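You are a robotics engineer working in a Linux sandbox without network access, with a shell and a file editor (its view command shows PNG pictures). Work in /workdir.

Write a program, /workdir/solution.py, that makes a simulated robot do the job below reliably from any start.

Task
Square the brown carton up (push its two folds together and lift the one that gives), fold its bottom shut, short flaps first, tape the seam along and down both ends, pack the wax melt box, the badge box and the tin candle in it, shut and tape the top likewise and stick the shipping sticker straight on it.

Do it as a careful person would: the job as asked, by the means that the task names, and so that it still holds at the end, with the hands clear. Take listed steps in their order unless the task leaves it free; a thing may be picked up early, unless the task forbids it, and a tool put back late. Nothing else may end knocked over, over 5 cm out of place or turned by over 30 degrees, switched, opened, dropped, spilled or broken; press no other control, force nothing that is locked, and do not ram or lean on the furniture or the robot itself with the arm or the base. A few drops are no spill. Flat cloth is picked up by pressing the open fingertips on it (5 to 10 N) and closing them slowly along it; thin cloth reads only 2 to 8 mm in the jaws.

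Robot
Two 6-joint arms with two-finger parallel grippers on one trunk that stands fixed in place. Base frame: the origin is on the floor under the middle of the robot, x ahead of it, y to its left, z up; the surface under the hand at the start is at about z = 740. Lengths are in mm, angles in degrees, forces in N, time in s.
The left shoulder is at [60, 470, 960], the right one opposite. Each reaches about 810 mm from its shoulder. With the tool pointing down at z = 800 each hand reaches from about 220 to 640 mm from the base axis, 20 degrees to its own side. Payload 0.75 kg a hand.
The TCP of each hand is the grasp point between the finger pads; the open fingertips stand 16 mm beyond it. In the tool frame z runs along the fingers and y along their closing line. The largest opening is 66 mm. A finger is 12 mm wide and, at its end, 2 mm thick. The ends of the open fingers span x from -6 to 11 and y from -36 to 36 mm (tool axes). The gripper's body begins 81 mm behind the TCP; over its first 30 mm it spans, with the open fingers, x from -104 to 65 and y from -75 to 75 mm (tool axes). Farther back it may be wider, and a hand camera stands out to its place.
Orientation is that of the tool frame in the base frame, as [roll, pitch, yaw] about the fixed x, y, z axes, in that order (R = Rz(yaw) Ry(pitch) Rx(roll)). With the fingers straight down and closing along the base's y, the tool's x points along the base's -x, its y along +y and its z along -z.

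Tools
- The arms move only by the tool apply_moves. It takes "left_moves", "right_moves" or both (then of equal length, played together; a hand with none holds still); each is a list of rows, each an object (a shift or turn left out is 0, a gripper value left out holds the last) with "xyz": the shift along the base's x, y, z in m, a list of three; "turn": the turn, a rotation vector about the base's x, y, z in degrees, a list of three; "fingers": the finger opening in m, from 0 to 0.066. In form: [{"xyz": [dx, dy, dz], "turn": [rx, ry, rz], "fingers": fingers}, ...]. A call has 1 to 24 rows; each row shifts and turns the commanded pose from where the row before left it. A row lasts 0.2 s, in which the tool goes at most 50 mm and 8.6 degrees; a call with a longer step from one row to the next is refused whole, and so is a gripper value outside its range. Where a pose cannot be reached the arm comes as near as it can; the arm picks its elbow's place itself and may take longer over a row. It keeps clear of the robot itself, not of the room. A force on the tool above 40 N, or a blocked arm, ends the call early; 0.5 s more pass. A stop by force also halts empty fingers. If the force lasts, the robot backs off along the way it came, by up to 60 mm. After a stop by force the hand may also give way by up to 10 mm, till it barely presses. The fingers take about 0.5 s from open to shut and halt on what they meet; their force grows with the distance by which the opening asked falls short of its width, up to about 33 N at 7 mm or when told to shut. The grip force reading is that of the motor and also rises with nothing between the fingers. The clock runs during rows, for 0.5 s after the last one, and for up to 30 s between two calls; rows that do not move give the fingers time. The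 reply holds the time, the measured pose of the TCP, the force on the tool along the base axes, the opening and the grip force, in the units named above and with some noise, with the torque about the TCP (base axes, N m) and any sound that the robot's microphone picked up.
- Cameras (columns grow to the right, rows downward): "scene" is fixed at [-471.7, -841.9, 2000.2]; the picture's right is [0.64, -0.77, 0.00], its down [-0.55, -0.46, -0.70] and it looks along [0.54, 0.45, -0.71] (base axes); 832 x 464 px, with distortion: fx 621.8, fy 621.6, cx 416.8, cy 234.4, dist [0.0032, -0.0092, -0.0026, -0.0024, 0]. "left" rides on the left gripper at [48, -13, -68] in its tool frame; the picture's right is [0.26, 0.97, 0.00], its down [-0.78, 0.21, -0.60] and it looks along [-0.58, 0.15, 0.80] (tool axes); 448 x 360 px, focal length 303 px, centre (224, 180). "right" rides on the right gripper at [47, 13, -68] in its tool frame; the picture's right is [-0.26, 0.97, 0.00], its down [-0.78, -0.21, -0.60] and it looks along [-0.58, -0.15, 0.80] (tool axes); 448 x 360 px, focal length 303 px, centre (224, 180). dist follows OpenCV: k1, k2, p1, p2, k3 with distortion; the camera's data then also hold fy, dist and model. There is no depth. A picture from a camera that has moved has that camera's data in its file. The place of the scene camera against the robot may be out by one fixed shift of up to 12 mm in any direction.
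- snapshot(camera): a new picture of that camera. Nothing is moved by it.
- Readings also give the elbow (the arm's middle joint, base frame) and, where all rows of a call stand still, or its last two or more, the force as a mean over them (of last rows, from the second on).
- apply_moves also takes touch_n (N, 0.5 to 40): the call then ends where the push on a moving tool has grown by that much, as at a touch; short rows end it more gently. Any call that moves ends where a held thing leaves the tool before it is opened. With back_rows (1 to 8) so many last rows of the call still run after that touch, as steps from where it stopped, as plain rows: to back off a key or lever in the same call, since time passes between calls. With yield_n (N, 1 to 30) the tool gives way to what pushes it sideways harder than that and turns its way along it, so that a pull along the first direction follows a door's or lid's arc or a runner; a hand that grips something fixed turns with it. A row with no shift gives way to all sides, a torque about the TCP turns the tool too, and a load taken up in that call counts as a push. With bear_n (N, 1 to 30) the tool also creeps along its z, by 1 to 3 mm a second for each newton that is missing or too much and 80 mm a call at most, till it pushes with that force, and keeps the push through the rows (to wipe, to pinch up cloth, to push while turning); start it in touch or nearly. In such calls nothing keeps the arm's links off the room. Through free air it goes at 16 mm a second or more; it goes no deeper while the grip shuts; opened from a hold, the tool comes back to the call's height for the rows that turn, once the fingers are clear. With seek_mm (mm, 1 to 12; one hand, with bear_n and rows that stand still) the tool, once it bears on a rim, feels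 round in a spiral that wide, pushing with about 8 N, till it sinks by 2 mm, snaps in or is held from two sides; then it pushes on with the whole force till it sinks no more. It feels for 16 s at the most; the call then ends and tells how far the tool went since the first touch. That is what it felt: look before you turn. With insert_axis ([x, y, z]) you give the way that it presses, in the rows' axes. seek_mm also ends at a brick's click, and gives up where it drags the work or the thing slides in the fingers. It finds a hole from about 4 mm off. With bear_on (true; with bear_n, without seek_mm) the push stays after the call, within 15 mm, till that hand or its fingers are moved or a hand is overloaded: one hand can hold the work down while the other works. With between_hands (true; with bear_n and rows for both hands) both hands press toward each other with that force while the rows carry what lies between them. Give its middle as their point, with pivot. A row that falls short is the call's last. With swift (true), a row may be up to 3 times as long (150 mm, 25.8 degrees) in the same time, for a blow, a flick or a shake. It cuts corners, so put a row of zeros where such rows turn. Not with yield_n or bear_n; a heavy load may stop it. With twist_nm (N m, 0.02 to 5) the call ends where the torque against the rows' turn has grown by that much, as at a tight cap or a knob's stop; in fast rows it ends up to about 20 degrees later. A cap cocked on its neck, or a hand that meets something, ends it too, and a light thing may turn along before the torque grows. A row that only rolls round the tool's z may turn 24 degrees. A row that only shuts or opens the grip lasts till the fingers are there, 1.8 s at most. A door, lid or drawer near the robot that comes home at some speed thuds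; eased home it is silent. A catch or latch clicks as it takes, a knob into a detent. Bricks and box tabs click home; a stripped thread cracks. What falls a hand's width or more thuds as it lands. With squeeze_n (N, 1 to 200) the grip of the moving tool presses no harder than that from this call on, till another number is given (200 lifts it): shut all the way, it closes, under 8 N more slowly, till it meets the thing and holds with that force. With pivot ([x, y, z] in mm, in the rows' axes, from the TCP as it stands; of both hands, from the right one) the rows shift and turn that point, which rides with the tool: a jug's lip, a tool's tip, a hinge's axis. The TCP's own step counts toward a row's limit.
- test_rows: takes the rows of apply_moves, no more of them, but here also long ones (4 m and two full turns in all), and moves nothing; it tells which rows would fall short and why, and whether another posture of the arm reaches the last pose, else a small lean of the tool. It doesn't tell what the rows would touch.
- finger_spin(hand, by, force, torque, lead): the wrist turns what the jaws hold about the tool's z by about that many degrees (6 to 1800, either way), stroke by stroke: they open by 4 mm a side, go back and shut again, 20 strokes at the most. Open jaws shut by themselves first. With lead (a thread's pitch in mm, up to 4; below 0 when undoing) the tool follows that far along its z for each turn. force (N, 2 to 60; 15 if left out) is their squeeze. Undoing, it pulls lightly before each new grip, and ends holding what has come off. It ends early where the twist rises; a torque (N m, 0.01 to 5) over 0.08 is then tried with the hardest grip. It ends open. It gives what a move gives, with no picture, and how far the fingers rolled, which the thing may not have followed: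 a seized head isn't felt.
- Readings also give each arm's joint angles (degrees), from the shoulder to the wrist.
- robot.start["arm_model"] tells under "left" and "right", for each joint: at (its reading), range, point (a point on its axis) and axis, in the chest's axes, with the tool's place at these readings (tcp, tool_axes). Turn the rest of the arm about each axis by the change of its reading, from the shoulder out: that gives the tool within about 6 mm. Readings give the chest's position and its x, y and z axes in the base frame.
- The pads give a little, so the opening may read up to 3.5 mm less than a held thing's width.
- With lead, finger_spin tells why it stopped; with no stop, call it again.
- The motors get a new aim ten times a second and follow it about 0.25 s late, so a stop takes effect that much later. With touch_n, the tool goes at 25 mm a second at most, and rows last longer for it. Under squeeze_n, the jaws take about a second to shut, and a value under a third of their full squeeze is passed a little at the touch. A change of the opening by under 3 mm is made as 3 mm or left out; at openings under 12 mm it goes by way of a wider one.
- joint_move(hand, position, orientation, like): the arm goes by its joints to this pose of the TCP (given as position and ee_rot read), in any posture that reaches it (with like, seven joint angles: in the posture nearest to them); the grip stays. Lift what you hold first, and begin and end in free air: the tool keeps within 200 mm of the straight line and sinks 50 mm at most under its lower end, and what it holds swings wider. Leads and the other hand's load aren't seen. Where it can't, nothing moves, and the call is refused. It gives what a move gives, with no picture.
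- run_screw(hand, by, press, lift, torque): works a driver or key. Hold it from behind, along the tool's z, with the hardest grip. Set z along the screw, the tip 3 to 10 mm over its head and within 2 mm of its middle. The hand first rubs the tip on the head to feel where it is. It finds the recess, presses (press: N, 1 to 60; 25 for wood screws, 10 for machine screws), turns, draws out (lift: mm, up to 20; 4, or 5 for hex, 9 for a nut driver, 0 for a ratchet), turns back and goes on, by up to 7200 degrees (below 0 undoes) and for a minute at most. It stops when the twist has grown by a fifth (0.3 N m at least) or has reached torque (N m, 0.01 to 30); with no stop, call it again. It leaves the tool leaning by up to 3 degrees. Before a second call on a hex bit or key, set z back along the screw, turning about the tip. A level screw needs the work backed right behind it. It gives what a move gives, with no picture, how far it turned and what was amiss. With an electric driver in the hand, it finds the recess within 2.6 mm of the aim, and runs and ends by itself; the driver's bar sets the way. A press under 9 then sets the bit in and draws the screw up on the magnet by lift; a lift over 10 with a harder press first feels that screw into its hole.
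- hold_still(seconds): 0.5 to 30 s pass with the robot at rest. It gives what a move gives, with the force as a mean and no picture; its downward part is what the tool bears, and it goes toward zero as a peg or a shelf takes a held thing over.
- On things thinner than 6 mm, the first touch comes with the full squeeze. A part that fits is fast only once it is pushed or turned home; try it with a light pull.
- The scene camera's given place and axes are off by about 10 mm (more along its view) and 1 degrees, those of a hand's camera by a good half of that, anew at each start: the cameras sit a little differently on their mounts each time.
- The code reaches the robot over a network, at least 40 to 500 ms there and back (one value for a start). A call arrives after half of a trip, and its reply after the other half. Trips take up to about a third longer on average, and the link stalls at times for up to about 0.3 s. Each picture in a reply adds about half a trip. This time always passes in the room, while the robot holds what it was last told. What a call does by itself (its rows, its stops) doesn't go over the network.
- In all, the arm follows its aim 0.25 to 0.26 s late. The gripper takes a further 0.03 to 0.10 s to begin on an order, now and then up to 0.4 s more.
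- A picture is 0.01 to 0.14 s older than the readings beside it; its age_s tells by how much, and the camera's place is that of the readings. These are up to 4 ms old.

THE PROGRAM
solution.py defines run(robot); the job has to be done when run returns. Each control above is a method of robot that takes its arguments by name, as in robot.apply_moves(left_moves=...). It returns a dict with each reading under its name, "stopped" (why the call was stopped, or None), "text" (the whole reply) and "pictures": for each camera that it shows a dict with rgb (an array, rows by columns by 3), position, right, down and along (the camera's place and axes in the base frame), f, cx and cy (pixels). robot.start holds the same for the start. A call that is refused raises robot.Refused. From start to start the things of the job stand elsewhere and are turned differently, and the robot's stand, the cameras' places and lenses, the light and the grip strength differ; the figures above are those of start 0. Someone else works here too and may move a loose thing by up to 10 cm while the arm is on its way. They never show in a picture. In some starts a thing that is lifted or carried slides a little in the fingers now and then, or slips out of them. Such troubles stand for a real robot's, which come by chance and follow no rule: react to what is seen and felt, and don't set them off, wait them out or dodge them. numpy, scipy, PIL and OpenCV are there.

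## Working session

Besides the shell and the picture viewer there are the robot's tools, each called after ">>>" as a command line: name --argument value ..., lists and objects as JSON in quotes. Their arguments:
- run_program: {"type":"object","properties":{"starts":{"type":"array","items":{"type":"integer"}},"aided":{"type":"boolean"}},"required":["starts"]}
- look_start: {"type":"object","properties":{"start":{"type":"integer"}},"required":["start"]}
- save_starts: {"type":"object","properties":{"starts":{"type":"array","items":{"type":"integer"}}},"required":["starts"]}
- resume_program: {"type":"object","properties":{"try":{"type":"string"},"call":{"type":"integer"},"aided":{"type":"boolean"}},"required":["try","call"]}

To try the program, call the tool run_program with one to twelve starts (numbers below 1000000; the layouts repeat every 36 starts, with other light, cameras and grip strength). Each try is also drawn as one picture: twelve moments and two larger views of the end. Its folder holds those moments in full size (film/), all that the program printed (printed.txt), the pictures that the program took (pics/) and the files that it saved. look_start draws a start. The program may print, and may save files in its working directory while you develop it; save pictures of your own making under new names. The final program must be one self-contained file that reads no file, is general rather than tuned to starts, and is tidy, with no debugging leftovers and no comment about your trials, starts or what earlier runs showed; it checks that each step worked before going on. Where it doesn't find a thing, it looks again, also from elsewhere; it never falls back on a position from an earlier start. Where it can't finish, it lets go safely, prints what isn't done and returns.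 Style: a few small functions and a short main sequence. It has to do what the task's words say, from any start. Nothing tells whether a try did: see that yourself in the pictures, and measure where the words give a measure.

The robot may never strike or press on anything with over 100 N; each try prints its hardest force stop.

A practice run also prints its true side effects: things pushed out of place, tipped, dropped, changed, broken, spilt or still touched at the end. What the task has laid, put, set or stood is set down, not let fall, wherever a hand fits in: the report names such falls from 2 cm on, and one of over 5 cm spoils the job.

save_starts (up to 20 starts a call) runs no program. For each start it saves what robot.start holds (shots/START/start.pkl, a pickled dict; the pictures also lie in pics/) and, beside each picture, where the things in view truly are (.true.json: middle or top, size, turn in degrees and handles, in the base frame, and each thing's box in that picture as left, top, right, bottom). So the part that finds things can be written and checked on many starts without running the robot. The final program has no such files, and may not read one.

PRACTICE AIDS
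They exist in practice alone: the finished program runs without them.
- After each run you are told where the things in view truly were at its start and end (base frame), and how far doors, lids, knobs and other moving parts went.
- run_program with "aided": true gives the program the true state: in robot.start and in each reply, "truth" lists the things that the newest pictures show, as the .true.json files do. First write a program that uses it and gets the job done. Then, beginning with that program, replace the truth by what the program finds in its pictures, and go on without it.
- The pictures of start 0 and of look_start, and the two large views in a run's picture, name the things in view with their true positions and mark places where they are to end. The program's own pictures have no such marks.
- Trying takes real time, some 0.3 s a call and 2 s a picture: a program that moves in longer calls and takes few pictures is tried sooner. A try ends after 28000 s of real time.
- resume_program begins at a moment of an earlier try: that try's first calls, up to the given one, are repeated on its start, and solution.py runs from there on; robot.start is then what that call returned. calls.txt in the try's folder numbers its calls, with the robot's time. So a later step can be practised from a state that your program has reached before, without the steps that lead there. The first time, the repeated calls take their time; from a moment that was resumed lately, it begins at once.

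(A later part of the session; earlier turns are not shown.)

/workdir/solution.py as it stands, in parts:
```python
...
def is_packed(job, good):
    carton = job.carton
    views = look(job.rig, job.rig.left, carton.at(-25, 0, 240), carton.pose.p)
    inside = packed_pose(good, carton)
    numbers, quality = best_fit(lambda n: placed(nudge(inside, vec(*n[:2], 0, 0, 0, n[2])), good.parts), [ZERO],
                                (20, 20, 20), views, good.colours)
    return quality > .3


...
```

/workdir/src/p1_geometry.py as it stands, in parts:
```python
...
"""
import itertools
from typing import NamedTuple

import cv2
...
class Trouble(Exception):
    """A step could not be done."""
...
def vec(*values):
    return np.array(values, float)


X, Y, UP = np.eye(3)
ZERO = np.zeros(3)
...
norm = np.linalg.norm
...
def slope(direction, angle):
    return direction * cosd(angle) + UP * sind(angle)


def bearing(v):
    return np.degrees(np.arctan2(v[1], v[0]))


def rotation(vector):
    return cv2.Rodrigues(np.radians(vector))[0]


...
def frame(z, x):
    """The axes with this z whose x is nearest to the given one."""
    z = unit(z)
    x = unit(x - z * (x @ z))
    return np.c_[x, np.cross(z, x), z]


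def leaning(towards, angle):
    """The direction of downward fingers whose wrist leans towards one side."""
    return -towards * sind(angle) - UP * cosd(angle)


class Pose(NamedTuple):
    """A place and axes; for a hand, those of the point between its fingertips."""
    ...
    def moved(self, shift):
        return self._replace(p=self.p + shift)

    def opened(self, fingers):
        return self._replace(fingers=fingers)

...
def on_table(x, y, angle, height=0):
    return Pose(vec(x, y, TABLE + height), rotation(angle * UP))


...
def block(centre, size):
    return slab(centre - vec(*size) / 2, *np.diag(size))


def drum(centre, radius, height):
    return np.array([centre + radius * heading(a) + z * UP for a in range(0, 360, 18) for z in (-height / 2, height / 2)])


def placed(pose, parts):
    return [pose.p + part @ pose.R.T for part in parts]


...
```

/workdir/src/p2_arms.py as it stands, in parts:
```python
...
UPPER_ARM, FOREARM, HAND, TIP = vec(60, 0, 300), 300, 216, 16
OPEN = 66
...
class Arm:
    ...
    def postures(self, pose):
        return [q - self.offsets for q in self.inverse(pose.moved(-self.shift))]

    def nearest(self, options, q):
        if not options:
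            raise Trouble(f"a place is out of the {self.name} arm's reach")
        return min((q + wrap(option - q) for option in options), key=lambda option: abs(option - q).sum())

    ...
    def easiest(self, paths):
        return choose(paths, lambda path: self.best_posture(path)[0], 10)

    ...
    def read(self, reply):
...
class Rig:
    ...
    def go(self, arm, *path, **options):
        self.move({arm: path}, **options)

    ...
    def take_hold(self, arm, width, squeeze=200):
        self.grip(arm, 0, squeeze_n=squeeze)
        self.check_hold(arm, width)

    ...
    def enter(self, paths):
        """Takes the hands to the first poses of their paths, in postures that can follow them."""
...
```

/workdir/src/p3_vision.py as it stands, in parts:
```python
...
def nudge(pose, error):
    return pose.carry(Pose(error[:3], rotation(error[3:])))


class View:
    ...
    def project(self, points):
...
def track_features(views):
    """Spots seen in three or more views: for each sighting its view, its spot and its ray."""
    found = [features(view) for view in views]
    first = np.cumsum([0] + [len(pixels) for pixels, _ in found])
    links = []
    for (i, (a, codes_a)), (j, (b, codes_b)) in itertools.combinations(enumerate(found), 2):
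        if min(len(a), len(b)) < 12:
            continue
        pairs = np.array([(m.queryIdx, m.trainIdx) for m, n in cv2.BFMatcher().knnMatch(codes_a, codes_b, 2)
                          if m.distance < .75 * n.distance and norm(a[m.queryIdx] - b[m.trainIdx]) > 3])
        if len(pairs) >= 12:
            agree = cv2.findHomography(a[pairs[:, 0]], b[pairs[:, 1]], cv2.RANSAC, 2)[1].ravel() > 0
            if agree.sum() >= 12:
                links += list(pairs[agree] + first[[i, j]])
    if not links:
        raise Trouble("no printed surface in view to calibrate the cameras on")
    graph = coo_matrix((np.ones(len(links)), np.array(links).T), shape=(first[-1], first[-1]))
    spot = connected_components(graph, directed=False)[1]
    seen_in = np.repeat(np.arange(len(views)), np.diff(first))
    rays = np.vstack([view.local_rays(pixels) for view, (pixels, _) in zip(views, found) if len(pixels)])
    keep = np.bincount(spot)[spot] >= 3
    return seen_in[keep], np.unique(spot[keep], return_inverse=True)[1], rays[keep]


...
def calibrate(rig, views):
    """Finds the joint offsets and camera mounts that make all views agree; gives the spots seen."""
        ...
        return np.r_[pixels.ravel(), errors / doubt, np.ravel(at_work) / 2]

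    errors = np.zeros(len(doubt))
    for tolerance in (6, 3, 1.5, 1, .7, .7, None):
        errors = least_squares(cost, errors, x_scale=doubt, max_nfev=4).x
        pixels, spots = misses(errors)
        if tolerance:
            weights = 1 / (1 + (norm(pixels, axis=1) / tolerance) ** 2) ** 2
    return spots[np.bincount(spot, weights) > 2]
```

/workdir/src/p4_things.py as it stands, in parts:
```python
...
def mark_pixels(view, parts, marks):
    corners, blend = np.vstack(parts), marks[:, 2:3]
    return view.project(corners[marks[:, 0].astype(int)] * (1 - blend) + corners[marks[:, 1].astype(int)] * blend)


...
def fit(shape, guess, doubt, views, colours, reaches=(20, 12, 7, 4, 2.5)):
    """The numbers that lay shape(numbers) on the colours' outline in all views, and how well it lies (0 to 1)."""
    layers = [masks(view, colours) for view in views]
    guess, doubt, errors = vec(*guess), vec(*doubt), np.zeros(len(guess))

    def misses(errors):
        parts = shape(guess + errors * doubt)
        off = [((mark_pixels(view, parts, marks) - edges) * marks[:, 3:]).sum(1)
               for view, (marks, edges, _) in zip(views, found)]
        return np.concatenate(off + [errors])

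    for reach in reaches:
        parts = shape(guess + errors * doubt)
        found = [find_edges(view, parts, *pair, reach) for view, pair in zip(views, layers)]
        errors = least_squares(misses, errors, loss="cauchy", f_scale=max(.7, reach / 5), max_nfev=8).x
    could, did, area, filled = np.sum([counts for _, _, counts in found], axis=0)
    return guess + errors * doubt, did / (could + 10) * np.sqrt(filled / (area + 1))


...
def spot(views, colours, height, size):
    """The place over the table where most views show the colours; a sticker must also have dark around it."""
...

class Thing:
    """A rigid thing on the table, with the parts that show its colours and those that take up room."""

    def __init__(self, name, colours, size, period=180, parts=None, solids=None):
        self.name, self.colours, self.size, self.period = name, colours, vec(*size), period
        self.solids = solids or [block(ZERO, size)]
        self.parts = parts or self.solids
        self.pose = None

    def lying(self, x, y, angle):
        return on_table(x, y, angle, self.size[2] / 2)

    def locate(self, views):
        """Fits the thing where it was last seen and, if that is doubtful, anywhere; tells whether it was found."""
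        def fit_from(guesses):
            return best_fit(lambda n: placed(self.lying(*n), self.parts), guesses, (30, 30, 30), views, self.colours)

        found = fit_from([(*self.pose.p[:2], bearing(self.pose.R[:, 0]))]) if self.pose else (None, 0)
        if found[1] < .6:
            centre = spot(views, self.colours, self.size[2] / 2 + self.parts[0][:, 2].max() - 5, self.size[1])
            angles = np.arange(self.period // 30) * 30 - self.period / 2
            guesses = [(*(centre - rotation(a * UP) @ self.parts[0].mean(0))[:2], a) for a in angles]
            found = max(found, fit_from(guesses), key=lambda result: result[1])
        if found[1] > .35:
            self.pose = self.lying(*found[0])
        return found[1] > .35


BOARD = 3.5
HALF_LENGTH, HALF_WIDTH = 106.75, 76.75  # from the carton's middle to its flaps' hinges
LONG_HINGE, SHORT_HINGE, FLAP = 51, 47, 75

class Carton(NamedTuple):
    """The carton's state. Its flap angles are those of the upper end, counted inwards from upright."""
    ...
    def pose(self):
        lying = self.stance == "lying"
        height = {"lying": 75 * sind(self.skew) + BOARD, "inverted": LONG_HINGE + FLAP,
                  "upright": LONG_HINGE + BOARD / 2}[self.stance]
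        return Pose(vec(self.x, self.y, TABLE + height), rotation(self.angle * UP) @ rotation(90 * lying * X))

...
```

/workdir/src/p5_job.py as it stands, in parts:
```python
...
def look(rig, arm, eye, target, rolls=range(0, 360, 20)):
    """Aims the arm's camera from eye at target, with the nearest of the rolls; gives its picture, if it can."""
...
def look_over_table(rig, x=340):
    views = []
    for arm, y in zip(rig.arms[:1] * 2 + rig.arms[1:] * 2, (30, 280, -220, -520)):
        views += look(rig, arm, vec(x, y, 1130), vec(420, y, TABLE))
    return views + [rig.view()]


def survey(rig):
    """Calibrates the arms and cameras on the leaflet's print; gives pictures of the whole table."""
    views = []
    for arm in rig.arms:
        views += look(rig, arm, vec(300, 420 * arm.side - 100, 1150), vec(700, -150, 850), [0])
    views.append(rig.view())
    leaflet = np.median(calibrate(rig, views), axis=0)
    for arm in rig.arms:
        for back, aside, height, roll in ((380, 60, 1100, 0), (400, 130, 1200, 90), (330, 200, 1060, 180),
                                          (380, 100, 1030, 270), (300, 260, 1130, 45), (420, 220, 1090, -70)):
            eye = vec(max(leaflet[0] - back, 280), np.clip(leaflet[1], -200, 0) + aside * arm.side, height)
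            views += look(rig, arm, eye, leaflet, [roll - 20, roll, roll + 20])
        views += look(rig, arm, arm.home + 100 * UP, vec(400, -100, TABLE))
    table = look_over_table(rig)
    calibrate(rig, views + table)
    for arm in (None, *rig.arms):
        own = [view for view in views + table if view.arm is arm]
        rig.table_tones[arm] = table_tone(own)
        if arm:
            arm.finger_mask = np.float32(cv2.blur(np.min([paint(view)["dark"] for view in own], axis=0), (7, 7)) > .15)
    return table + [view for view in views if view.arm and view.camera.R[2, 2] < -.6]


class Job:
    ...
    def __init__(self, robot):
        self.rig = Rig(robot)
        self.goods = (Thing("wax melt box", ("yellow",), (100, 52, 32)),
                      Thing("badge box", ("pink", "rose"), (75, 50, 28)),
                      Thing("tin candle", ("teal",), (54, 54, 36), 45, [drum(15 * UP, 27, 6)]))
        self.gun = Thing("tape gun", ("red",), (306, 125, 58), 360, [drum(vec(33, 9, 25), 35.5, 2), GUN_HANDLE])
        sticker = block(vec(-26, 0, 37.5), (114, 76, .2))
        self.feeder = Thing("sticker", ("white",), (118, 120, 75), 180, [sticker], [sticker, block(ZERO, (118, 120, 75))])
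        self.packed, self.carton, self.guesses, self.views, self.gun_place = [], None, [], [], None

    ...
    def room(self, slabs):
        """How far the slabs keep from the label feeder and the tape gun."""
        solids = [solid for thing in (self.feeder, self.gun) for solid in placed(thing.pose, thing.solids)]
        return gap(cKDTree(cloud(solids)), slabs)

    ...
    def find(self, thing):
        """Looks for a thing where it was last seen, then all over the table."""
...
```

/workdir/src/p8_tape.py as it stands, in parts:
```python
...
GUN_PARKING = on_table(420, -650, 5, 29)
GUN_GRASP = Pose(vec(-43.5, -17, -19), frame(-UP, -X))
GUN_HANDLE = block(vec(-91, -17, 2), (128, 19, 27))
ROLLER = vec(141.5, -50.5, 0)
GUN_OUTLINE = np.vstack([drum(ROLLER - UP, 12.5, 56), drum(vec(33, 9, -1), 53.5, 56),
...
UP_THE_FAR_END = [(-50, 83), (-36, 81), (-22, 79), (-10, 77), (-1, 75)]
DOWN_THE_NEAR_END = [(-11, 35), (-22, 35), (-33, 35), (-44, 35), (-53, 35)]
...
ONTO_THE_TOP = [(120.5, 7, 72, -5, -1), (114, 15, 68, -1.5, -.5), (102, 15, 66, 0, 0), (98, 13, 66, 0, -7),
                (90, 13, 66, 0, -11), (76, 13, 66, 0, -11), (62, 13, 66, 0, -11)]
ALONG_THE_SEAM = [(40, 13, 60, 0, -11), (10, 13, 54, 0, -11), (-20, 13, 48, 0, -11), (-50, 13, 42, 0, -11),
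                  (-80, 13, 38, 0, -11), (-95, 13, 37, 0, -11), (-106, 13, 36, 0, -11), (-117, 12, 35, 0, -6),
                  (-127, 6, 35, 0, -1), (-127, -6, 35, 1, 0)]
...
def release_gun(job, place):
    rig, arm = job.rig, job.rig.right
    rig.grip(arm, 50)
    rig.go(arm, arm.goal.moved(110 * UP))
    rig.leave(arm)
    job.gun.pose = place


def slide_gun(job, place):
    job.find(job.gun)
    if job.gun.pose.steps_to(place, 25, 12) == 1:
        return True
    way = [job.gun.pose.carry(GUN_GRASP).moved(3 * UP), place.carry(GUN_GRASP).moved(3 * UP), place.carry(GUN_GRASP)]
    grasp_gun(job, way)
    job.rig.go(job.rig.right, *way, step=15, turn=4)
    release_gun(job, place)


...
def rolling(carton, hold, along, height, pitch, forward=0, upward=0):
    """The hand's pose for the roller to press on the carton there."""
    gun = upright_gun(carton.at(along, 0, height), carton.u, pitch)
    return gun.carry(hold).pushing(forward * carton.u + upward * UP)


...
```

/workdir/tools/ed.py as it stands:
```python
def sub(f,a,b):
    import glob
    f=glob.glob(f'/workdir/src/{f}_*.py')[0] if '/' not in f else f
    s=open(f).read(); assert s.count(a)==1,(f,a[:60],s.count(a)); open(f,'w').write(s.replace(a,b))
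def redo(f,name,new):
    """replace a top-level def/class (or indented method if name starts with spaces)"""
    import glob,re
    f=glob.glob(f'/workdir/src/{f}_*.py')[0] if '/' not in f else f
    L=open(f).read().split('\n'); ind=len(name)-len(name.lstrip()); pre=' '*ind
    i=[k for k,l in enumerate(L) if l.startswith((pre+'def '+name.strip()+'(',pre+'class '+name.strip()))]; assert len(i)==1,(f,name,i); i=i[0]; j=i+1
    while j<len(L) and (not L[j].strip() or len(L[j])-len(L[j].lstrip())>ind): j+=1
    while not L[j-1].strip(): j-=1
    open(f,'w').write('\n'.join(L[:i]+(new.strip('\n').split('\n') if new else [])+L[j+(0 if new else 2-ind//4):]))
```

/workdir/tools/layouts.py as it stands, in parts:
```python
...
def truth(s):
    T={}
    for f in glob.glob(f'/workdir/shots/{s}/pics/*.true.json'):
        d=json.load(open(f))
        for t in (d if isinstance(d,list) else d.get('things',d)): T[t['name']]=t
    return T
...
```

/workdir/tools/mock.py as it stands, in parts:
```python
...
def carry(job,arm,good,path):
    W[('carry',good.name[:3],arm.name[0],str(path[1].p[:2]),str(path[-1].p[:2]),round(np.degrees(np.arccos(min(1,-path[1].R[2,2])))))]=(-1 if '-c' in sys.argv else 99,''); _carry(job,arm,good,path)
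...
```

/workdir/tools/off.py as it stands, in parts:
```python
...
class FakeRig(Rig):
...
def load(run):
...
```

View /workdir/view/a.png

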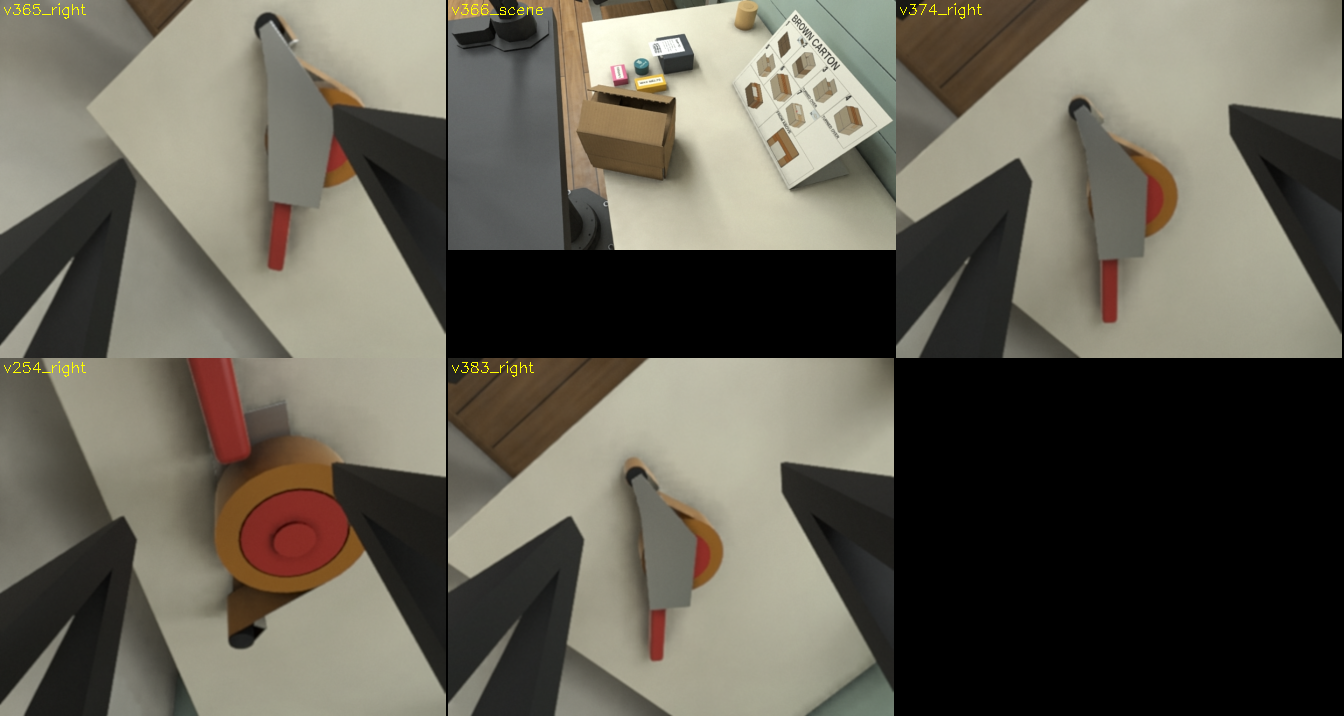

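```bash
cd /workdir; python3 -c "
import pickle
for st in (0,8,13,16,22,35):
    D=pickle.load(open(f'runs/056_start{st}/shots.pkl','rb')); print(st,[(s['last']['right_opening'],s['last']['right_grip_force']) for s in D if 15<s['last']['right_opening']<30][:3])"
cat > tools/x4.py <<'E'
exec(open('/workdir/tools/off.py').read())
rig=FakeRig(); arm=rig.right
def steps(near,along):
    return [(120.5,h,p) for h,p in UP_THE_FAR_END]+[s[:3] for s in ONTO_THE_TOP]+[(s[0],s[1],max(s[2],near)) for s in ALONG_THE_SEAM]+[(-120.5,h,near) for h,p in DOWN_THE_NEAR_END]+[(-120.5,-51,p) for p in (50,70)]
for stance in ('inverted','upright'):
  for slant in (0,20,-15):
    hold=Pose(GUN_GRASP.p,frame(leaning(-X,slant),-X))
    for place in [(372,-110,-3),(372,-170,-3),(372,-110,4),(385,-110,-3),(385,-110,4),(360,-110,-10)]:
      for near in (35,):
        c=Carton(*place,stance=stance); P=[rolling(c,hold,*s) for s in steps(near,0)]
        q=[q for q in arm.postures(P[0]) if q[4]>0]
        if not q: print(stance,slant,place,'unreach'); continue
        q=q[0]; Q=[]
        for p in P: q=arm.nearest(arm.postures(p),q); Q.append(q)
        Q=np.array(Q); r=[norm((p.p-216*p.R[:,2]-arm.shoulder)[:2]) for p in P]
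        print(stance[:3],slant,place,near,'min',Q.min(0).round(),'max',Q.max(0).round(),'wrist r',round(min(r)),round(max(r)))
E
python3 tools/x4.py
```

```text
0 [(21.6, 33.0), (21.6, 32.5), (21.6, 32.8)]
8 [(21.8, 32.4), (21.8, 32.1), (21.8, 32.4)]
13 [(21.8, 33.2), (21.8, 32.0), (21.8, 33.0)]
16 [(21.8, 32.8), (21.8, 33.1), (21.8, 32.4)]
22 [(21.8, 32.3), (21.8, 33.1), (21.8, 32.9)]
35 [(21.8, 32.9), (21.8, 32.3), (21.8, 33.3)]
inv 0 (372, -110, -3) 35 min [ 20. -19.  90. 100.  43. -48.] max [ 76.  28. 155. 166.  70.  53.] wrist r 182 460
inv 0 (372, -170, -3) 35 min [ 13. -33.  94.  97.  42. -45.] max [ 70.  25. 166. 158.  77.  52.] wrist r 124 443
inv 0 (372, -110, 4) 35 min [ 21. -23.  81.  96.  49. -40.] max [ 65.  33. 159. 146.  75.  58.] wrist r 160 488
inv 0 (385, -110, -3) 35 min [ 19. -18.  86.  99.  45. -46.] max [ 73.  30. 155. 161.  70.  55.] wrist r 185 472
inv 0 (385, -110, 4) 35 min [ 20. -22.  77.  96.  52. -38.] max [ 61.  35. 158. 142.  75.  60.] wrist r 166 500
inv 0 (360, -110, -10) 35 min [ 20. -15. 101. 105.  41. -62.] max [ 87.  22. 150. 190.  65.  47.] wrist r 210 420
inv 20 (372, -110, -3) 35 min [  22.  -25.   84.   74.   13. -100.] max [ 95.  22. 151. 233.  59.  75.] wrist r 192 457
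inv 20 (372, -170, -3) 35 min [  15.  -39.   90.   75.   10. -112.] max [ 97.  19. 161. 244.  66.  71.] wrist r 132 438
inv 20 (372, -110, 4) 35 min [ 22. -32.  76.  73.  15. -84.] max [ 88.  27. 158. 211.  66.  76.] wrist r 154 484
inv 20 (385, -110, -3) 35 min [ 21. -24.  80.  74.  15. -96.] max [ 91.  25. 151. 227.  60.  76.] wrist r 193 469
inv 20 (385, -110, 4) 35 min [ 22. -32.  72.  72.  16. -72.] max [ 83.  30. 157. 198.  67.  78.] wrist r 155 496
inv 20 (360, -110, -10) 35 min [  22.  -20.   95.   77.    8. -109.] max [101.  15. 143. 247.  52.  73.] wrist r 223 419
inv -15 (372, -110, -3) 35 min [ 20.  -8.  89. 112.  68. -44.] max [ 64.  35. 152. 143.  82.  44.] wrist r 202 469
inv -15 (372, -170, -3) 35 min [ 13. -18.  94. 108.  72. -45.] max [ 54.  32. 162. 133.  88.  44.] wrist r 151 452
inv -15 (372, -110, 4) 35 min [ 21.  -9.  81. 108.  76. -40.] max [ 54.  40. 153. 127.  87.  49.] wrist r 192 497
inv -15 (385, -110, -3) 35 min [ 20.  -7.  86. 112.  69. -43.] max [ 61.  37. 150. 140.  83.  45.] wrist r 208 481
inv -15 (385, -110, 4) 35 min [ 21.  -8.  76. 108.  77. -39.] max [ 51.  42. 152. 124.  87.  51.] wrist r 200 509
inv -15 (360, -110, -10) 35 min [ 20.  -6. 100. 117.  62. -49.] max [ 75.  29. 149. 161.  79.  36.] wrist r 218 430
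upr 0 (372, -110, -3) 35 min [ 20.  -2.  92. 104.  64. -54.] max [ 76.  36. 156. 169.  84.  43.] wrist r 182 460
upr 0 (372, -170, -3) 35 min [ 13. -10.  97. 100.  68. -57.] max [ 70.  33. 168. 162.  95.  42.] wrist r 124 443
upr 0 (372, -110, 4) 35 min [ 21.  -4.  84.  99.  69. -54.] max [ 65.  40. 161. 150.  88.  48.] wrist r 160 488
upr 0 (385, -110, -3) 35 min [ 19.  -1.  89. 103.  65. -53.] max [ 73.  38. 156. 165.  84.  45.] wrist r 185 472
upr 0 (385, -110, 4) 35 min [ 20.  -3.  80.  99.  70. -53.] max [ 61.  42. 159. 146.  87.  50.] wrist r 166 500
upr 0 (360, -110, -10) 35 min [ 20.  -0. 103. 111.  59. -58.] max [ 87.  30. 151. 188.  80.  35.] wrist r 210 420
upr 20 (372, -110, -3) 35 min [ 22. -13.  90.  83.  30. -77.] max [ 95.  28. 154. 215.  61.  61.] wrist r 192 457
upr 20 (372, -170, -3) 35 min [ 15. -26.  96.  81.  32. -80.] max [ 97.  25. 166. 218.  66.  58.] wrist r 132 438
upr 20 (372, -110, 4) 35 min [ 22. -19.  82.  79.  36. -66.] max [ 88.  32. 162. 196.  63.  64.] wrist r 154 484
upr 20 (385, -110, -3) 35 min [ 21. -12.  87.  82.  32. -75.] max [ 91.  30. 154. 210.  60.  63.] wrist r 193 469
upr 20 (385, -110, 4) 35 min [ 22. -18.  78.  78.  37. -62.] max [ 83.  34. 161. 188.  64.  66.] wrist r 155 496
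upr 20 (360, -110, -10) 35 min [ 22. -11. 101.  89.  25. -87.] max [101.  21. 147. 231.  60.  56.] wrist r 223 419
upr -15 (372, -110, -3) 35 min [ 20.  10.  89. 113.  84. -55.] max [ 64.  44. 152. 145.  97.  35.] wrist r 202 469
upr -15 (372, -170, -3) 35 min [ 13.   6.  95. 108.  90. -63.] max [ 54.  42. 162. 135. 105.  35.] wrist r 151 452
upr -15 (372, -110, 4) 35 min [ 21.  10.  81. 109.  88. -56.] max [ 54.  48. 154. 129.  99.  41.] wrist r 192 497
upr -15 (385, -110, -3) 35 min [ 20.  11.  86. 113.  84. -54.] max [ 61.  46. 151. 142.  97.  37.] wrist r 208 481
upr -15 (385, -110, 4) 35 min [ 21.  10.  77. 109.  87. -55.] max [ 51.  50. 153. 126.  98.  44.] wrist r 200 509
upr -15 (360, -110, -10) 35 min [ 20.  11. 101. 120.  80. -55.] max [ 75.  39. 149. 163.  95.  28.] wrist r 218 430
```

```bash
cd /workdir; cat > tools/x5.py <<'E'
exec(open('/workdir/tools/off.py').read())
rig,V,T=load('082_start33'); ims=[]
for n,h in ((374,53),(383,53),(392,53),(374,44),(383,44),(392,44)):
    v=[v for v in V if v.n==n][0]; t=v.truth['red tape gun']; P=on_table(*t['centre'][:2],t['yaw'],h)
    if h==53: print(t)
    g=np.stack(np.meshgrid(np.arange(-180,180.),-np.arange(-100,100.)),-1); pts=P.p+g[...,:1]*P.R[:,0]+g[...,1:]*P.R[:,1]
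    px=v.project(pts).astype('f4'); im=cv2.remap(v.rgb[...,::-1].copy(),px[...,0],px[...,1],1); im=cv2.resize(im,None,fx=2,fy=2)
    for x in range(-150,151,50): cv2.line(im,(2*(x+180),0),(2*(x+180),400),(255,255,0),1)
    for y in range(-50,51,50): cv2.line(im,(0,2*(100-y)),(720,2*(100-y)),(255,255,0),1)
    ims.append(im)
cv2.imwrite('/workdir/view/a.png',np.hstack([np.vstack(ims[:2]),np.vstack(ims[3:5])]))
E
python3 tools/x5.py
```

```text
{'name': 'red tape gun', 'centre': [491.0, -578.0, 767.0], 'size': [307.0, 125.0, 58.0], 'yaw': 140.0, 'tilt': 176, 'foot_top_z': [727.0, 807.0], 'handles': [[551.0, -652.0, 761.0]]}
{'name': 'red tape gun', 'centre': [488.0, -583.0, 767.0], 'size': [307.0, 125.0, 58.0], 'yaw': 139.0, 'tilt': 174, 'foot_top_z': [725.0, 810.0], 'handles': [[548.0, -657.0, 761.0]]}
{'name': 'red tape gun', 'centre': [487.0, -586.0, 767.0], 'size': [307.0, 125.0, 58.0], 'yaw': 139.0, 'tilt': 174, 'foot_top_z': [725.0, 810.0], 'handles': [[546.0, -660.0, 761.0]]}
```

View /workdir/view/a.png

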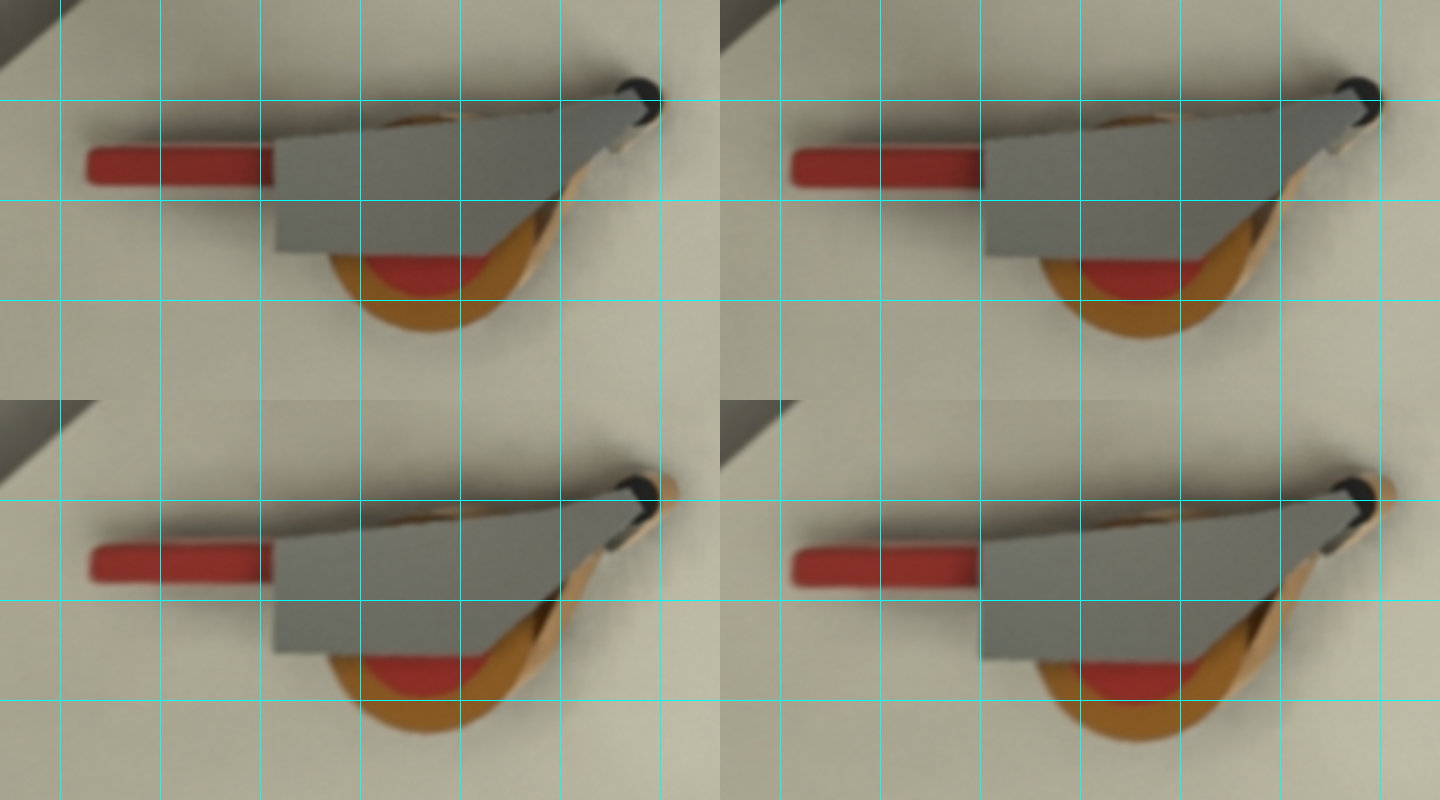

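```bash
cd /workdir; W=170 tools/st 082_start16 flip . | cut -c1-175; cat tools/e51.py | head -40; grep -n -i "flip\|squeeze" runs/071_start33/log.txt | head -24 | cut -c1-200
```

```text
==== flip call 363 real 1841 sim 562.6
[364] jump l 338 219 1031 q 7 -1 128 -97 -79 -125
[365] jump r 362 -400 1031 q -26 -24 143 -109 -72 -122
[366] enter l 379.3 18.4 1012.9 e -2.9 -0.1 -3.1 F -1 2 -1 P 0 0 0  op 65.7 q 36 19 103 -82 -56 -121
[366] enter r 364.7 -242.0 1012.6 e -3.1 -1.0 -3.4 F -2 -1 0 P 0 0 0  op 65.7 q 4 1 131 -99 -79 -128
## [369] check_carton inverted 376.3 -111.7 -3.1 88.8 flaps 90 90 90 90 q 0.71 | true 374.5 -113.3 866.3 az -3.1 uz -0.00 vz -1.00 th 88 ft=0 fb=90 rb=90 bt=2 bb=90 lt=0 
[370] clasp l 382.4 -11.6 867.9 e 1.8 -0.2 1.9 F -1 1 2 P 0 0 0  op 65.7 q 39 41 100 -68 -59 -142
[370] clasp r 373.0 -210.2 865.8 e 3.5 0.9 -0.2 F -2 -1 1 P 0 0 0  op 65.7 q 10 29 131 -87 -77 -157
[371] clasp l 379.2 -33.3 866.9 e -0.2 -1.9 0.9 F 0 8 1 P 0 -9 0  op 65.7 q 42 42 97 -66 -57 -141
[371] clasp r 371.2 -188.8 864.9 e 0.6 2.4 -1.1 F -2 -8 0 P 0 9 0  op 65.7 q 15 30 131 -82 -75 -157
[373] clasp l 329.2 -35.4 822.1 e 2.0 -5.4 8.1 F -2 7 5 P 0 -9 0  op 65.7 q 48 45 108 -46 -60 19
[373] clasp r 337.5 -187.6 818.0 e 4.7 2.3 4.0 F 0 -6 5 P 0 9 0  op 66.0 q 15 39 132 -83 -79 11
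[374] clasp l 329.9 -33.6 799.9 e 2.7 -3.6 5.9 F 1 -1 -2 P 0 0 0  op 65.7 q 48 49 106 -46 -61 19
[374] clasp r 335.6 -188.2 798.0 e 2.8 1.8 4.0 F 0 0 -1 P 0 0 0  op 65.7 q 15 43 130 -83 -79 10
[375] clasp l 325.4 9.0 963.3 e -0.4 -1.0 -0.7 F 1 -1 -2 P 0 0 0  op 65.7 q 44 18 118 -61 -51 39
[375] clasp r 334.6 -229.7 965.8 e 0.5 0.2 1.8 F 0 1 -2 P 0 0 0  op 65.7 q 7 8 136 -98 -80 40
[376] leave l 336.9 218.1 1030.1 e -3.1 -1.9 0.1 F 2 0 -1 P 0 0 0  op 65.7 q 8 -4 132 -93 -75 54
[376] leave r 357.6 -397.7 1030.5 e -2.4 2.3 0.5 F 0 1 -2 P 0 0 0  op 65.7 q -26 -23 142 -112 -75 56
[377] jump l 334 190 1058 q 36 -26 132 -132 -24 -11
[379] jump r 338 -373 1056 q 3 -34 127 -156 -64 22
## [381] see_carton upright 320.4 -112.7 2.0 86.4 flaps 1 1 0 1 q 0.85 | true 320.0 -113.5 866.2 az 1.3 uz 0.00 vz -1.00 th 88 ft=0 fb=90 rb=90 bt=-1 bb=90 lb=90
def run(robot):
    b=Bot(robot)
    for h in SIDE: b.bias[h]*=0
    B=truth_box(b); u=unit(B['R'][:,0]*A(1,1,0)); w=np.cross(UP,u); c=B['c']*A(1,1,0)+866*UP; c1=A(385,-70,0)
    def pose(h,ph,d=0,up=0,F=0):
        s=SIDE[h]; be=12*(1-ph/90); z=740+max(108*sind(ph)+126*cosd(ph),108*sind(ph)-54*cosd(ph))+up
        cc=c+(c1-c)*ph/180; cc[2]=z
        return cc+s*w*(78.5+d+max(11*sind(be),-6*sind(be))),rot(w,ph)@frame(-s*w*cosd(be)-UP*sind(be),x=UP),66,-s*w*F
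    for h in SIDE:
        m,q=trace(h,[pose(h,a,0,20)[:2] for a in range(0,181,15)]); log(h,m,q[0],q[len(q)//2],q[-1],b.q(h))
        p,R=pose(h,0,70,80)[:2]; b.jump(h,p,R,like=q[0])
    b.play({h:[pose(h,0,20)] for h in SIDE},free=True)
    b.play({h:[pose(h,0,0)] for h in SIDE},step=8)
    b.play({h:[pose(h,0,0,F=9)] for h in SIDE},step=8); truth_box(b)
    for a in (0,45,90,135,180):
        b.play({h:[pose(h,x,0,20,9) for x in range(max(0,a-30),a+1,15)] for h in SIDE},step=20,turn=6,tag=f'ph{a}'); truth_box(b)
    b.play({h:[pose(h,180,0,-3,9)] for h in SIDE},step=8); truth_box(b)
    b.play({h:[pose(h,180,0,0,0),pose(h,180,25,0,0),pose(h,180,40,170,0)] for h in SIDE},step=15); truth_box(b)
    B=truth_box(b); u=-unit(B['R'][:,0]*A(1,1,0)); w=np.cross(UP,u); c=B['c']*A(1,1,0)+845*UP; log(u)
    def at(h,ph,r=58,off=7): s=SIDE[h]; return c+s*w*75+r*(-s*w*sind(ph)+UP*cosd(ph))+off*(s*w*cosd(ph)+UP*sind(ph))
    RS={h:frame(-s*w*sind(28)-UP*cosd(28),x=-s*w) for h,s in SIDE.items()}
    for h in SIDE:
        p=at(h,0,off=-25)+60*UP+SIDE[h]*w*30; m,Q=trace(h,[(p,RS[h])]+[(at(h,a),RS[h]) for a in (0,-45,-90)]); log(h,m,Q[0],b.q(h)); b.jump(h,p+SIDE[h]*w*60,RS[h],like=Q[0]); b.go(h,p,f=0,free=True)
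    b.play({h:[(at(h,0,off=-22),RS[h],0)] for h in SIDE},free=True,step=15); truth_box(b)
    F={h:0 for h in SIDE}
    for a in (-8,-16,-28,-40,-52,-64,-76,-88,-100,-112):
        n={h:s*w*cosd(a)+UP*sind(a) for h,s in SIDE.items()}
        b.play({h:[(at(h,a,off=-np.interp(a,[-28,0],[4,16])),RS[h],0,n[h]*(min(7,-a/2)+F[h]))] for h in SIDE},step=8,tag=f'ph{a}')
        for h in SIDE: F[h]=np.clip(F[h]+.3*(b.goal[h][0]-b.at(h))@n[h],-4,7)
        if a in (-16,-40,-64,-88,-112): truth_box(b)
    robot.hold_still(seconds=15)
    b.play({h:[(at(h,a,off=-6),RS[h]) for a in (-100,-85,-70,-55)]+[(at(h,-45)+A(0,10*SIDE[h],90),RS[h])] for h in SIDE},step=10); truth_box(b)
    robot.hold_still(seconds=20); truth_box(b)
```

```bash
cd /workdir; W=230 tools/st 082_start8 clear_the_bench . | grep -A9 "find wax" | head -14; cat tools/mockall; sed -n 1,200p tools/mock.py | cut -c1-220
```

```text
## [84] find wax melt box 228.9 -19.0 90.1 7.1 | true ([231.0, -18.0, 756.0], -91.0, 0)
[85] jump l 341 219 1029 q 35 -3 98 12 77 -51
[86] enter l 228.2 -21.7 857.3 e -0.6 -0.1 -0.7 F -1 3 1 P 0 0 0  op 63.5 q 69 29 87 6 50 -19
## [88] carry wax melt box 229.2 -16.1 91.2 7.1 | true ([231.0, -18.0, 756.0], -91.0, 0)
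[89] carry l 229.4 -19.1 800.1 e 0.2 -0.4 2.1 F 0 0 2 P 0 0 0  op 63.5 q 69 34 91 8 42 -21
! left hand out of reach, approached as far as the arm can: row 1 (row 1: the arm would meet the robot's body; short by 12.0 mm and 0.0 degrees)
## TROUBLE a move was stopped: out of reach
[90] carry l 229.8 -19.1 796.7 e -0.0 -0.0 -0.0 F 1 0 1 P 0 0 0  op 63.5 q 69 34 91 8 41 -21
[91] strive l 229.9 -18.9 796.4 e 0.1 0.2 -0.3 F 0 0 2 P 0 0 0  op 63.5 q 69 34 91 8 41 -21
[92] strive l 229.9 -18.8 796.2 e 0.1 0.3 -0.5 F 0 0 1 P 0 0 0  op 63.5 q 69 34 91 8 41 -21
--
## [105] find wax melt box 229.1 -19.1 89.6 6.6 | true ([231.0, -18.0, 756.0], -91.0, 0)
[106] jump l 342 220 1029 q 35 -3 98 12 77 -52
[107] enter l 226.7 -18.8 856.2 e -2.3 2.9 -1.8 F -1 3 0 P 0 0 0  op 63.5 q 69 28 88 6 50 -20
#!/bin/bash
cd /workdir; (python3 tools/mock.py "$@" $(seq 0 17) > /tmp/m1.txt 2>&1 &  python3 tools/mock.py "$@" $(seq 18 35) > /tmp/m2.txt 2>&1; wait); cat /tmp/m1.txt /tmp/m2.txt | grep -v '^[0-9]* [0-9]*s$' | tr -s ' ' | tr -d '.'
import sys,glob,time,traceback,collections,os,json
sys.path.insert(0,'/workdir/tools')
from layouts import truth
exec(''.join(open(f).read() for f in sorted(glob.glob('/workdir/src/p*.py'))))
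np.set_printoptions(precision=0,suppress=True,linewidth=200)
W={}
def caller():
    f=sys._getframe(2); names=[]
    while f:
        if f.f_code.co_name=='repeat': return names[-1]
        names.append(f.f_code.co_name); f=f.f_back
    return names[0]
def note(k,v,extra=''):
    if v<W.get(k,(1e9,))[0]: W[k]=(round(float(v)),extra)
class Rig(Rig):
    def __init__(s,r):
        s.left=Arm('left',1,vec(340,220,1030)); s.right=Arm('right',-1,vec(360,-400,1030)); s.arms=(s.left,s.right); s.heard=''
        for a in s.arms:
            a.mount=Pose(vec(48,-13*a.side,-84),frame(vec(-.58,.15*a.side,.8),vec(.26*a.side,.97,0))); s.jump(a,vec(45,15,85,0,80,45)); a.opening=66; a.force=a.torque=ZERO
    def jump(s,a,q): a.q=q; a.pose=a.goal=a.forward(q)
    def move(s,paths,step=40,turn=7,**k):
        c=caller()
        for a,path in paths.items():
            for p in path:
                n=a.goal.steps_to(p,30,12)
                for i in range(1,n+1):
                    x=a.goal.towards(p,i/n); a.q=a.nearest(a.postures(x),a.q); e=a.follow([x],a.q)[0]; note((c,a.name[0],'ease'),e,(x.p,a.q))
                    H=cloud(placed(x,HAND_PARTS))
                    if x.p[2]<950:
                        note((c,a.name[0],'feeder'),s.feeder.query(H,distance_upper_bound=40)[0].min())
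                        note((c,a.name[0],'platform'),np.maximum(H[:,0]-170,H[:,2]-833).min(),x.p)
                a.pose=a.goal=p.opened(None)
                if p.fingers: a.opening=p.fingers
        s.heard+='rip '+'snap'*int(abs(s.right.pose.R[2,0])>.78)
    def take_hold(s,a,w,**k): a.opening=w
    def touch_table(s,arms): return {a:742 for a in arms}
    def wait(s,t): pass
    def view(s,a=None): return None
    def back_off(s,*arms):
        if len(arms)>1: raise
        super().back_off(*arms)
Thing.locate=lambda s,*a,**k:True
fit_carton=lambda v,g:(g[0],1)
if os.path.exists('/workdir/tools/mock_extra.py'): exec(open('/workdir/tools/mock_extra.py').read())
_cp=Job.clear_place
def cp(s,places,sweep):
    p=_cp(s,places,sweep); g=gap(s.rig.feeder,sweep(p)); note((caller(),'carton','feeder'),g,np.array(p))
    if places.index(p): W[(caller(),'place',str(np.round(p)))]=(0,'')
    return p
Job.clear_place=cp
_carry=carry
def carry(job,arm,good,path):
    W[('carry',good.name[:3],arm.name[0],str(path[1].p[:2]),str(path[-1].p[:2]),round(np.degrees(np.arccos(min(1,-path[1].R[2,2])))))]=(-1 if '-c' in sys.argv else 99,''); _carry(job,arm,good,path)
EXTRA=json.load(open('/workdir/tools/truths.json')) if os.path.exists('/workdir/tools/truths.json') else {}
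def setup(s):
    T=truth(s); T.update(EXTRA.get(str(s),{})); job=Job(None)
    for t,n in zip((*job.goods,job.gun),('wax melt box','badge box','tin candle','red tape gun')):
        d=T.get(n) or dict(centre=(450,-620) if 'gun' in n else (240,420),yaw=0); t.pose=t.lying(*d['centre'][:2],d['yaw'])
    k=T['shipping sticker']; job.feeder.pose=job.feeder.lying(*(vec(*k['centre'])+26*heading(k['yaw']+90))[:2],k['yaw']+90); job.gun_place=job.gun.pose
    c=T.get('brown carton') or dict(centre=(420,-250,0),yaw=-90); job.carton=Carton(*(vec(*c['centre'])+75*heading(c['yaw']))[:2],c['yaw'],2)
    job.rig.feeder=cKDTree(cloud(placed(job.feeder.pose,job.feeder.solids)))
    return job
if __name__=='__main__':
  S=[int(a) for a in sys.argv[1:] if a.isdigit()] or range(36)
  for s in S:
    W.clear(); job=setup(s); t=time.time()
    try:
        for step in STEPS[1:]: step(job)
    except Exception as e: print(s,'FAIL',step.__name__,traceback.format_exc()[-500:] if not isinstance(e,Trouble) else e)
    lim={'ease':4,'feeder':10,'platform':10}
    print(s,'%.0fs'%(time.time()-t),*[f"\n    {' '.join(map(str,k))} {v[0]} {v[1]}".replace('array','') for k,v in W.items() if v[0]<lim.get(k[2],1) or '-v' in sys.argv and v[0]<40])
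```

```bash
cd /workdir; cat > /tmp/e.py <<'E'
exec(open('/workdir/tools/ed.py').read())
# --- fit: priors stay quadratic
sub('p4','''        off = [((mark_pixels(view, parts, marks) - edges) * marks[:, 3:]).sum(1)
               for view, (marks, edges, _) in zip(views, found)]
        return np.concatenate(off + [errors])
''','''        off = np.concatenate([((mark_pixels(view, parts, marks) - edges) * marks[:, 3:]).sum(1)
                              for view, (marks, edges, _) in zip(views, found)])
        scale = max(.7, reach / 5)
        return np.r_[np.sign(off) * scale * np.sqrt(np.log1p((off / scale) ** 2)), errors]
''')
sub('p4','errors = least_squares(misses, errors, loss="cauchy", f_scale=max(.7, reach / 5), max_nfev=8).x','errors = least_squares(misses, errors, max_nfev=8).x')
redo('p4','Thing','''
class Thing:
    """A rigid thing on the table, with the parts that show its colours on either face and those that take up room."""

    def __init__(self, name, colours, size, period=180, faces=None, solids=None):
        self.name, self.colours, self.size, self.period = name, colours, vec(*size), period
        self.solids = solids or [block(ZERO, size)]
        self.faces = faces or {0: self.solids}
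        self.pose = None

    def lying(self, x, y, angle, roll=0):
        return on_table(x, y, angle, self.size[2] / 2).carry(Pose(ZERO, rotation(roll * X)))

    def locate(self, views):
        """Fits the thing where it was last seen and, if that is doubtful, anywhere; tells whether it was found."""
        def fit_from(guesses):
            return best_fit(lambda n: placed(self.lying(*n, roll), parts), guesses, (30, 30, 30), views, self.colours)

        for roll, parts in self.faces.items():
            found = fit_from([(*self.pose.p[:2], bearing(self.pose.R[:, 0]))]) if self.pose else (None, 0)
            if found[1] < .6:
                mark = parts[0] @ rotation(roll * X).T
                centre = spot(views, self.colours, self.size[2] / 2 + mark[:, 2].max() - 5, self.size[1])
                angles = np.arange(self.period // 30) * 30 - self.period / 2
                guesses = [(*(centre - rotation(a * UP) @ mark.mean(0))[:2], a) for a in angles]
                found = max(found, fit_from(guesses), key=lambda result: result[1])
            if found[1] > .35:
                self.pose = self.lying(*found[0], roll)
                return True
        return False
''')
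sub('p5','''Thing("tin candle", ("teal",), (54, 54, 36), 45, [drum(15 * UP, 27, 6)]))
        self.gun = Thing("tape gun", ("red",), (306, 125, 58), 360, [drum(vec(33, 9, 25), 35.5, 2), GUN_HANDLE])''',
'''Thing("tin candle", ("teal",), (54, 54, 36), 45, {0: [drum(15 * UP, 27, 6)]}))
        self.gun = Thing("tape gun", ("red",), (306, 125, 58), 360, GUN_FACES)''')
sub('p5','180, [sticker], [sticker, block(ZERO, (118, 120, 75))])','180, {0: [sticker]},\n                            [sticker, block(ZERO, (118, 120, 75))])')
sub('p6','placed(nudge(inside, vec(*n[:2], 0, 0, 0, n[2])), good.parts)','placed(nudge(inside, vec(*n[:2], 0, 0, 0, n[2])), good.faces[0])')
sub('p8','''GUN_HANDLE = block(vec(-91, -17, 2), (128, 19, 27))
''','''GUN_HANDLE, GUN_HUB = block(vec(-91, -17, 2), (128, 19, 27)), drum(vec(33, 9, 25), 35.5, 2)
GUN_FACES = {0: [GUN_HUB, GUN_HANDLE],
             180: [block(vec(-99, -17, 7), (106, 19, 27)), GUN_HUB[GUN_HUB[:, 1] > 25] - 46 * UP]}
''')
sub('p8','''def slide_gun(job, place):
    job.find(job.gun)
''','''def turn_gun_over(job):
    """For a gun on its wrong face: held lightly by its handle's end, it swings upright and is laid on the right one."""
    rig, arm, gun = job.rig, job.rig.right, job.gun.pose
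    pinch, ahead = gun.p + gun.R @ vec(-125, -17, 8), GUN_PARKING.R[:, 0]
    nose = GUN_PARKING.p + GUN_PARKING.R @ vec(140, -17, -29)

    def path_with(side):
        def tips(point, direction, lean):
            axes = frame(leaning(-direction, lean), side * direction)
            return Pose(point + TIP * axes[:, 2], axes)

        start, hanging = tips(pinch, gun.R[:, 0], 20), nose + 300 * slope(-ahead, 84)
        arc = [tips(nose + 281 * slope(-ahead, angle), -ahead, -20) for angle in np.linspace(84, 6.5, 7)]
        return [start.moved(100 * UP).opened(OPEN), start.moved(40 * UP), start, start._replace(p=tips(hanging, gun.R[:, 0], 20).p),
                tips(hanging, -ahead, 20), tips(hanging, -ahead, -20), *arc]

    path = arm.easiest(path_with(side) for side in (-1, 1))
    rig.enter({arm: path})
    rig.go(arm, path[1], free=True)
    rig.go(arm, path[2], step=15)
    rig.take_hold(arm, 20, squeeze=12)
    rig.go(arm, *path[3:], step=20)
    release_gun(job, GUN_PARKING)


def slide_gun(job, place):
    job.find(job.gun)
    if job.gun.pose.R[2, 2] < 0:
        return turn_gun_over(job)
''')
# calibration
sub('p3','"""Spots seen in three or more views:','"""Spots seen in three or more views (in two, if there are few):')
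sub('p3','keep = np.bincount(spot)[spot] >= 3','keep = np.bincount(spot)[spot] >= (3 if len(views) > 9 else 2)')
sub('p3','return spots[np.bincount(spot, weights) > 2]','return spots[np.bincount(spot, weights) > 1]')
sub('p5','''    views = []
    for arm in rig.arms:
        views += look(rig, arm, vec(300, 420 * arm.side - 100, 1150), vec(700, -150, 850), [0])
    views.append(rig.view())
    leaflet = np.median(calibrate(rig, views), axis=0)
''','''    views, leaflet = find_leaflet(rig)
''')
sub('p5','''def survey(rig):''','''def find_leaflet(rig):
    views = [rig.view()]
    for aside, aim in ((420, -150), (250, -150), (300, 50), (300, -350)):
        for arm in rig.arms:
            views += look(rig, arm, vec(300, aside * arm.side - 100, 1150), vec(700, aim, 850), [0])
        with suppress(Trouble):
            spots = calibrate(rig, views)
            if len(spots) > 10:
                return views, np.median(spots, axis=0)
    raise Trouble("there is no print in view to calibrate the cameras on")


def survey(rig):''')
sub('p3','raise Trouble("no printed surface in view to calibrate the cameras on")','raise Trouble("the views have nothing in common")')
sub('p1','import itertools\n','import itertools\nfrom contextlib import suppress\n')
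E
python3 /tmp/e.py; cat > tools/x6.py <<'E'
exec(open('/workdir/tools/off.py').read())
rig,V,T=load('082_start33')
g=Thing("tape gun", ("red",), (306, 125, 58), 360, GUN_FACES); bf=best_fit
def best_fit(*a,**k):
    r=bf(*a,**k); print('   q %.2f'%r[1],end=''); return r
for ns in ((365,366),(368,370,372,374,375),(377,379,381,383,384),(254,255)):
    vs=[v for v in V if v.n in ns]; g.pose=GUN_PARKING; t=time.time(); ok=g.locate(vs); tr=[v.truth['red tape gun'] for v in vs if 'red tape gun' in v.truth][-1]
    print(ok,g.pose.p,bearing(g.pose.R[:,0]),g.pose.R[2,2],tr['centre'],tr['yaw'],round(time.time()-t))
for st in (24,33,0,8):
    rig,V,T=load(f'082_start{st}')
    for a in rig.arms: a.mount=a.given_mount
    try: s=calibrate(rig,V[:3]); print(st,len(s),np.median(s,0),[ (k,t['centre']) for k,t in T.items() if 'lea' in k or 'card' in k])
    except Trouble as e: print(st,e)
E
sed -i 's/rig.table_tones={a:(D\[.tones.\]\[n\] if D.get(.tones.) else table_tone(\[v for v in V\[:24\] if v.arm is a\]))/rig.table_tones={a:(D["tones"][n] if D.get("tones") else ZERO)/' tools/off.py; python3 tools/x6.py
```

```text
   q 0.00   q 0.08   q 0.00   q 0.57True [ 494.4 -582.9  769. ] 142.5691463528484 -0.9999999999999996 [492.0, -575.0, 767.0] 140.0 3
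   q 0.00   q 0.09   q 0.00   q 0.56True [ 489. -576.  769.] 141.01323938947482 -0.9999999999999999 [489.0, -580.0, 768.0] 140.0 5
   q 0.00   q 0.08   q 0.00   q 0.59True [ 488.  -581.4  769. ] 140.19508549102406 -0.9999999999999999 [489.0, -582.0, 767.0] 139.0 6
   q 0.92True [ 421.7 -646.5  769. ] 7.570935132798154 1.0 [417.0, -648.0, 769.0] 6.0 1
24 87 [ 762.1 -192.4  955.3] []
33 111 [861.1 -75.5 895.1] [('leaflet', [848.0, -80.0, 873.0])]
0 109 [ 761.9 -131.9  902.7] [('leaflet', [770.0, -163.0, 873.0])]
8 74 [ 690.4 -294.5  922.2] [('leaflet', [685.0, -359.0, 873.0])]
```

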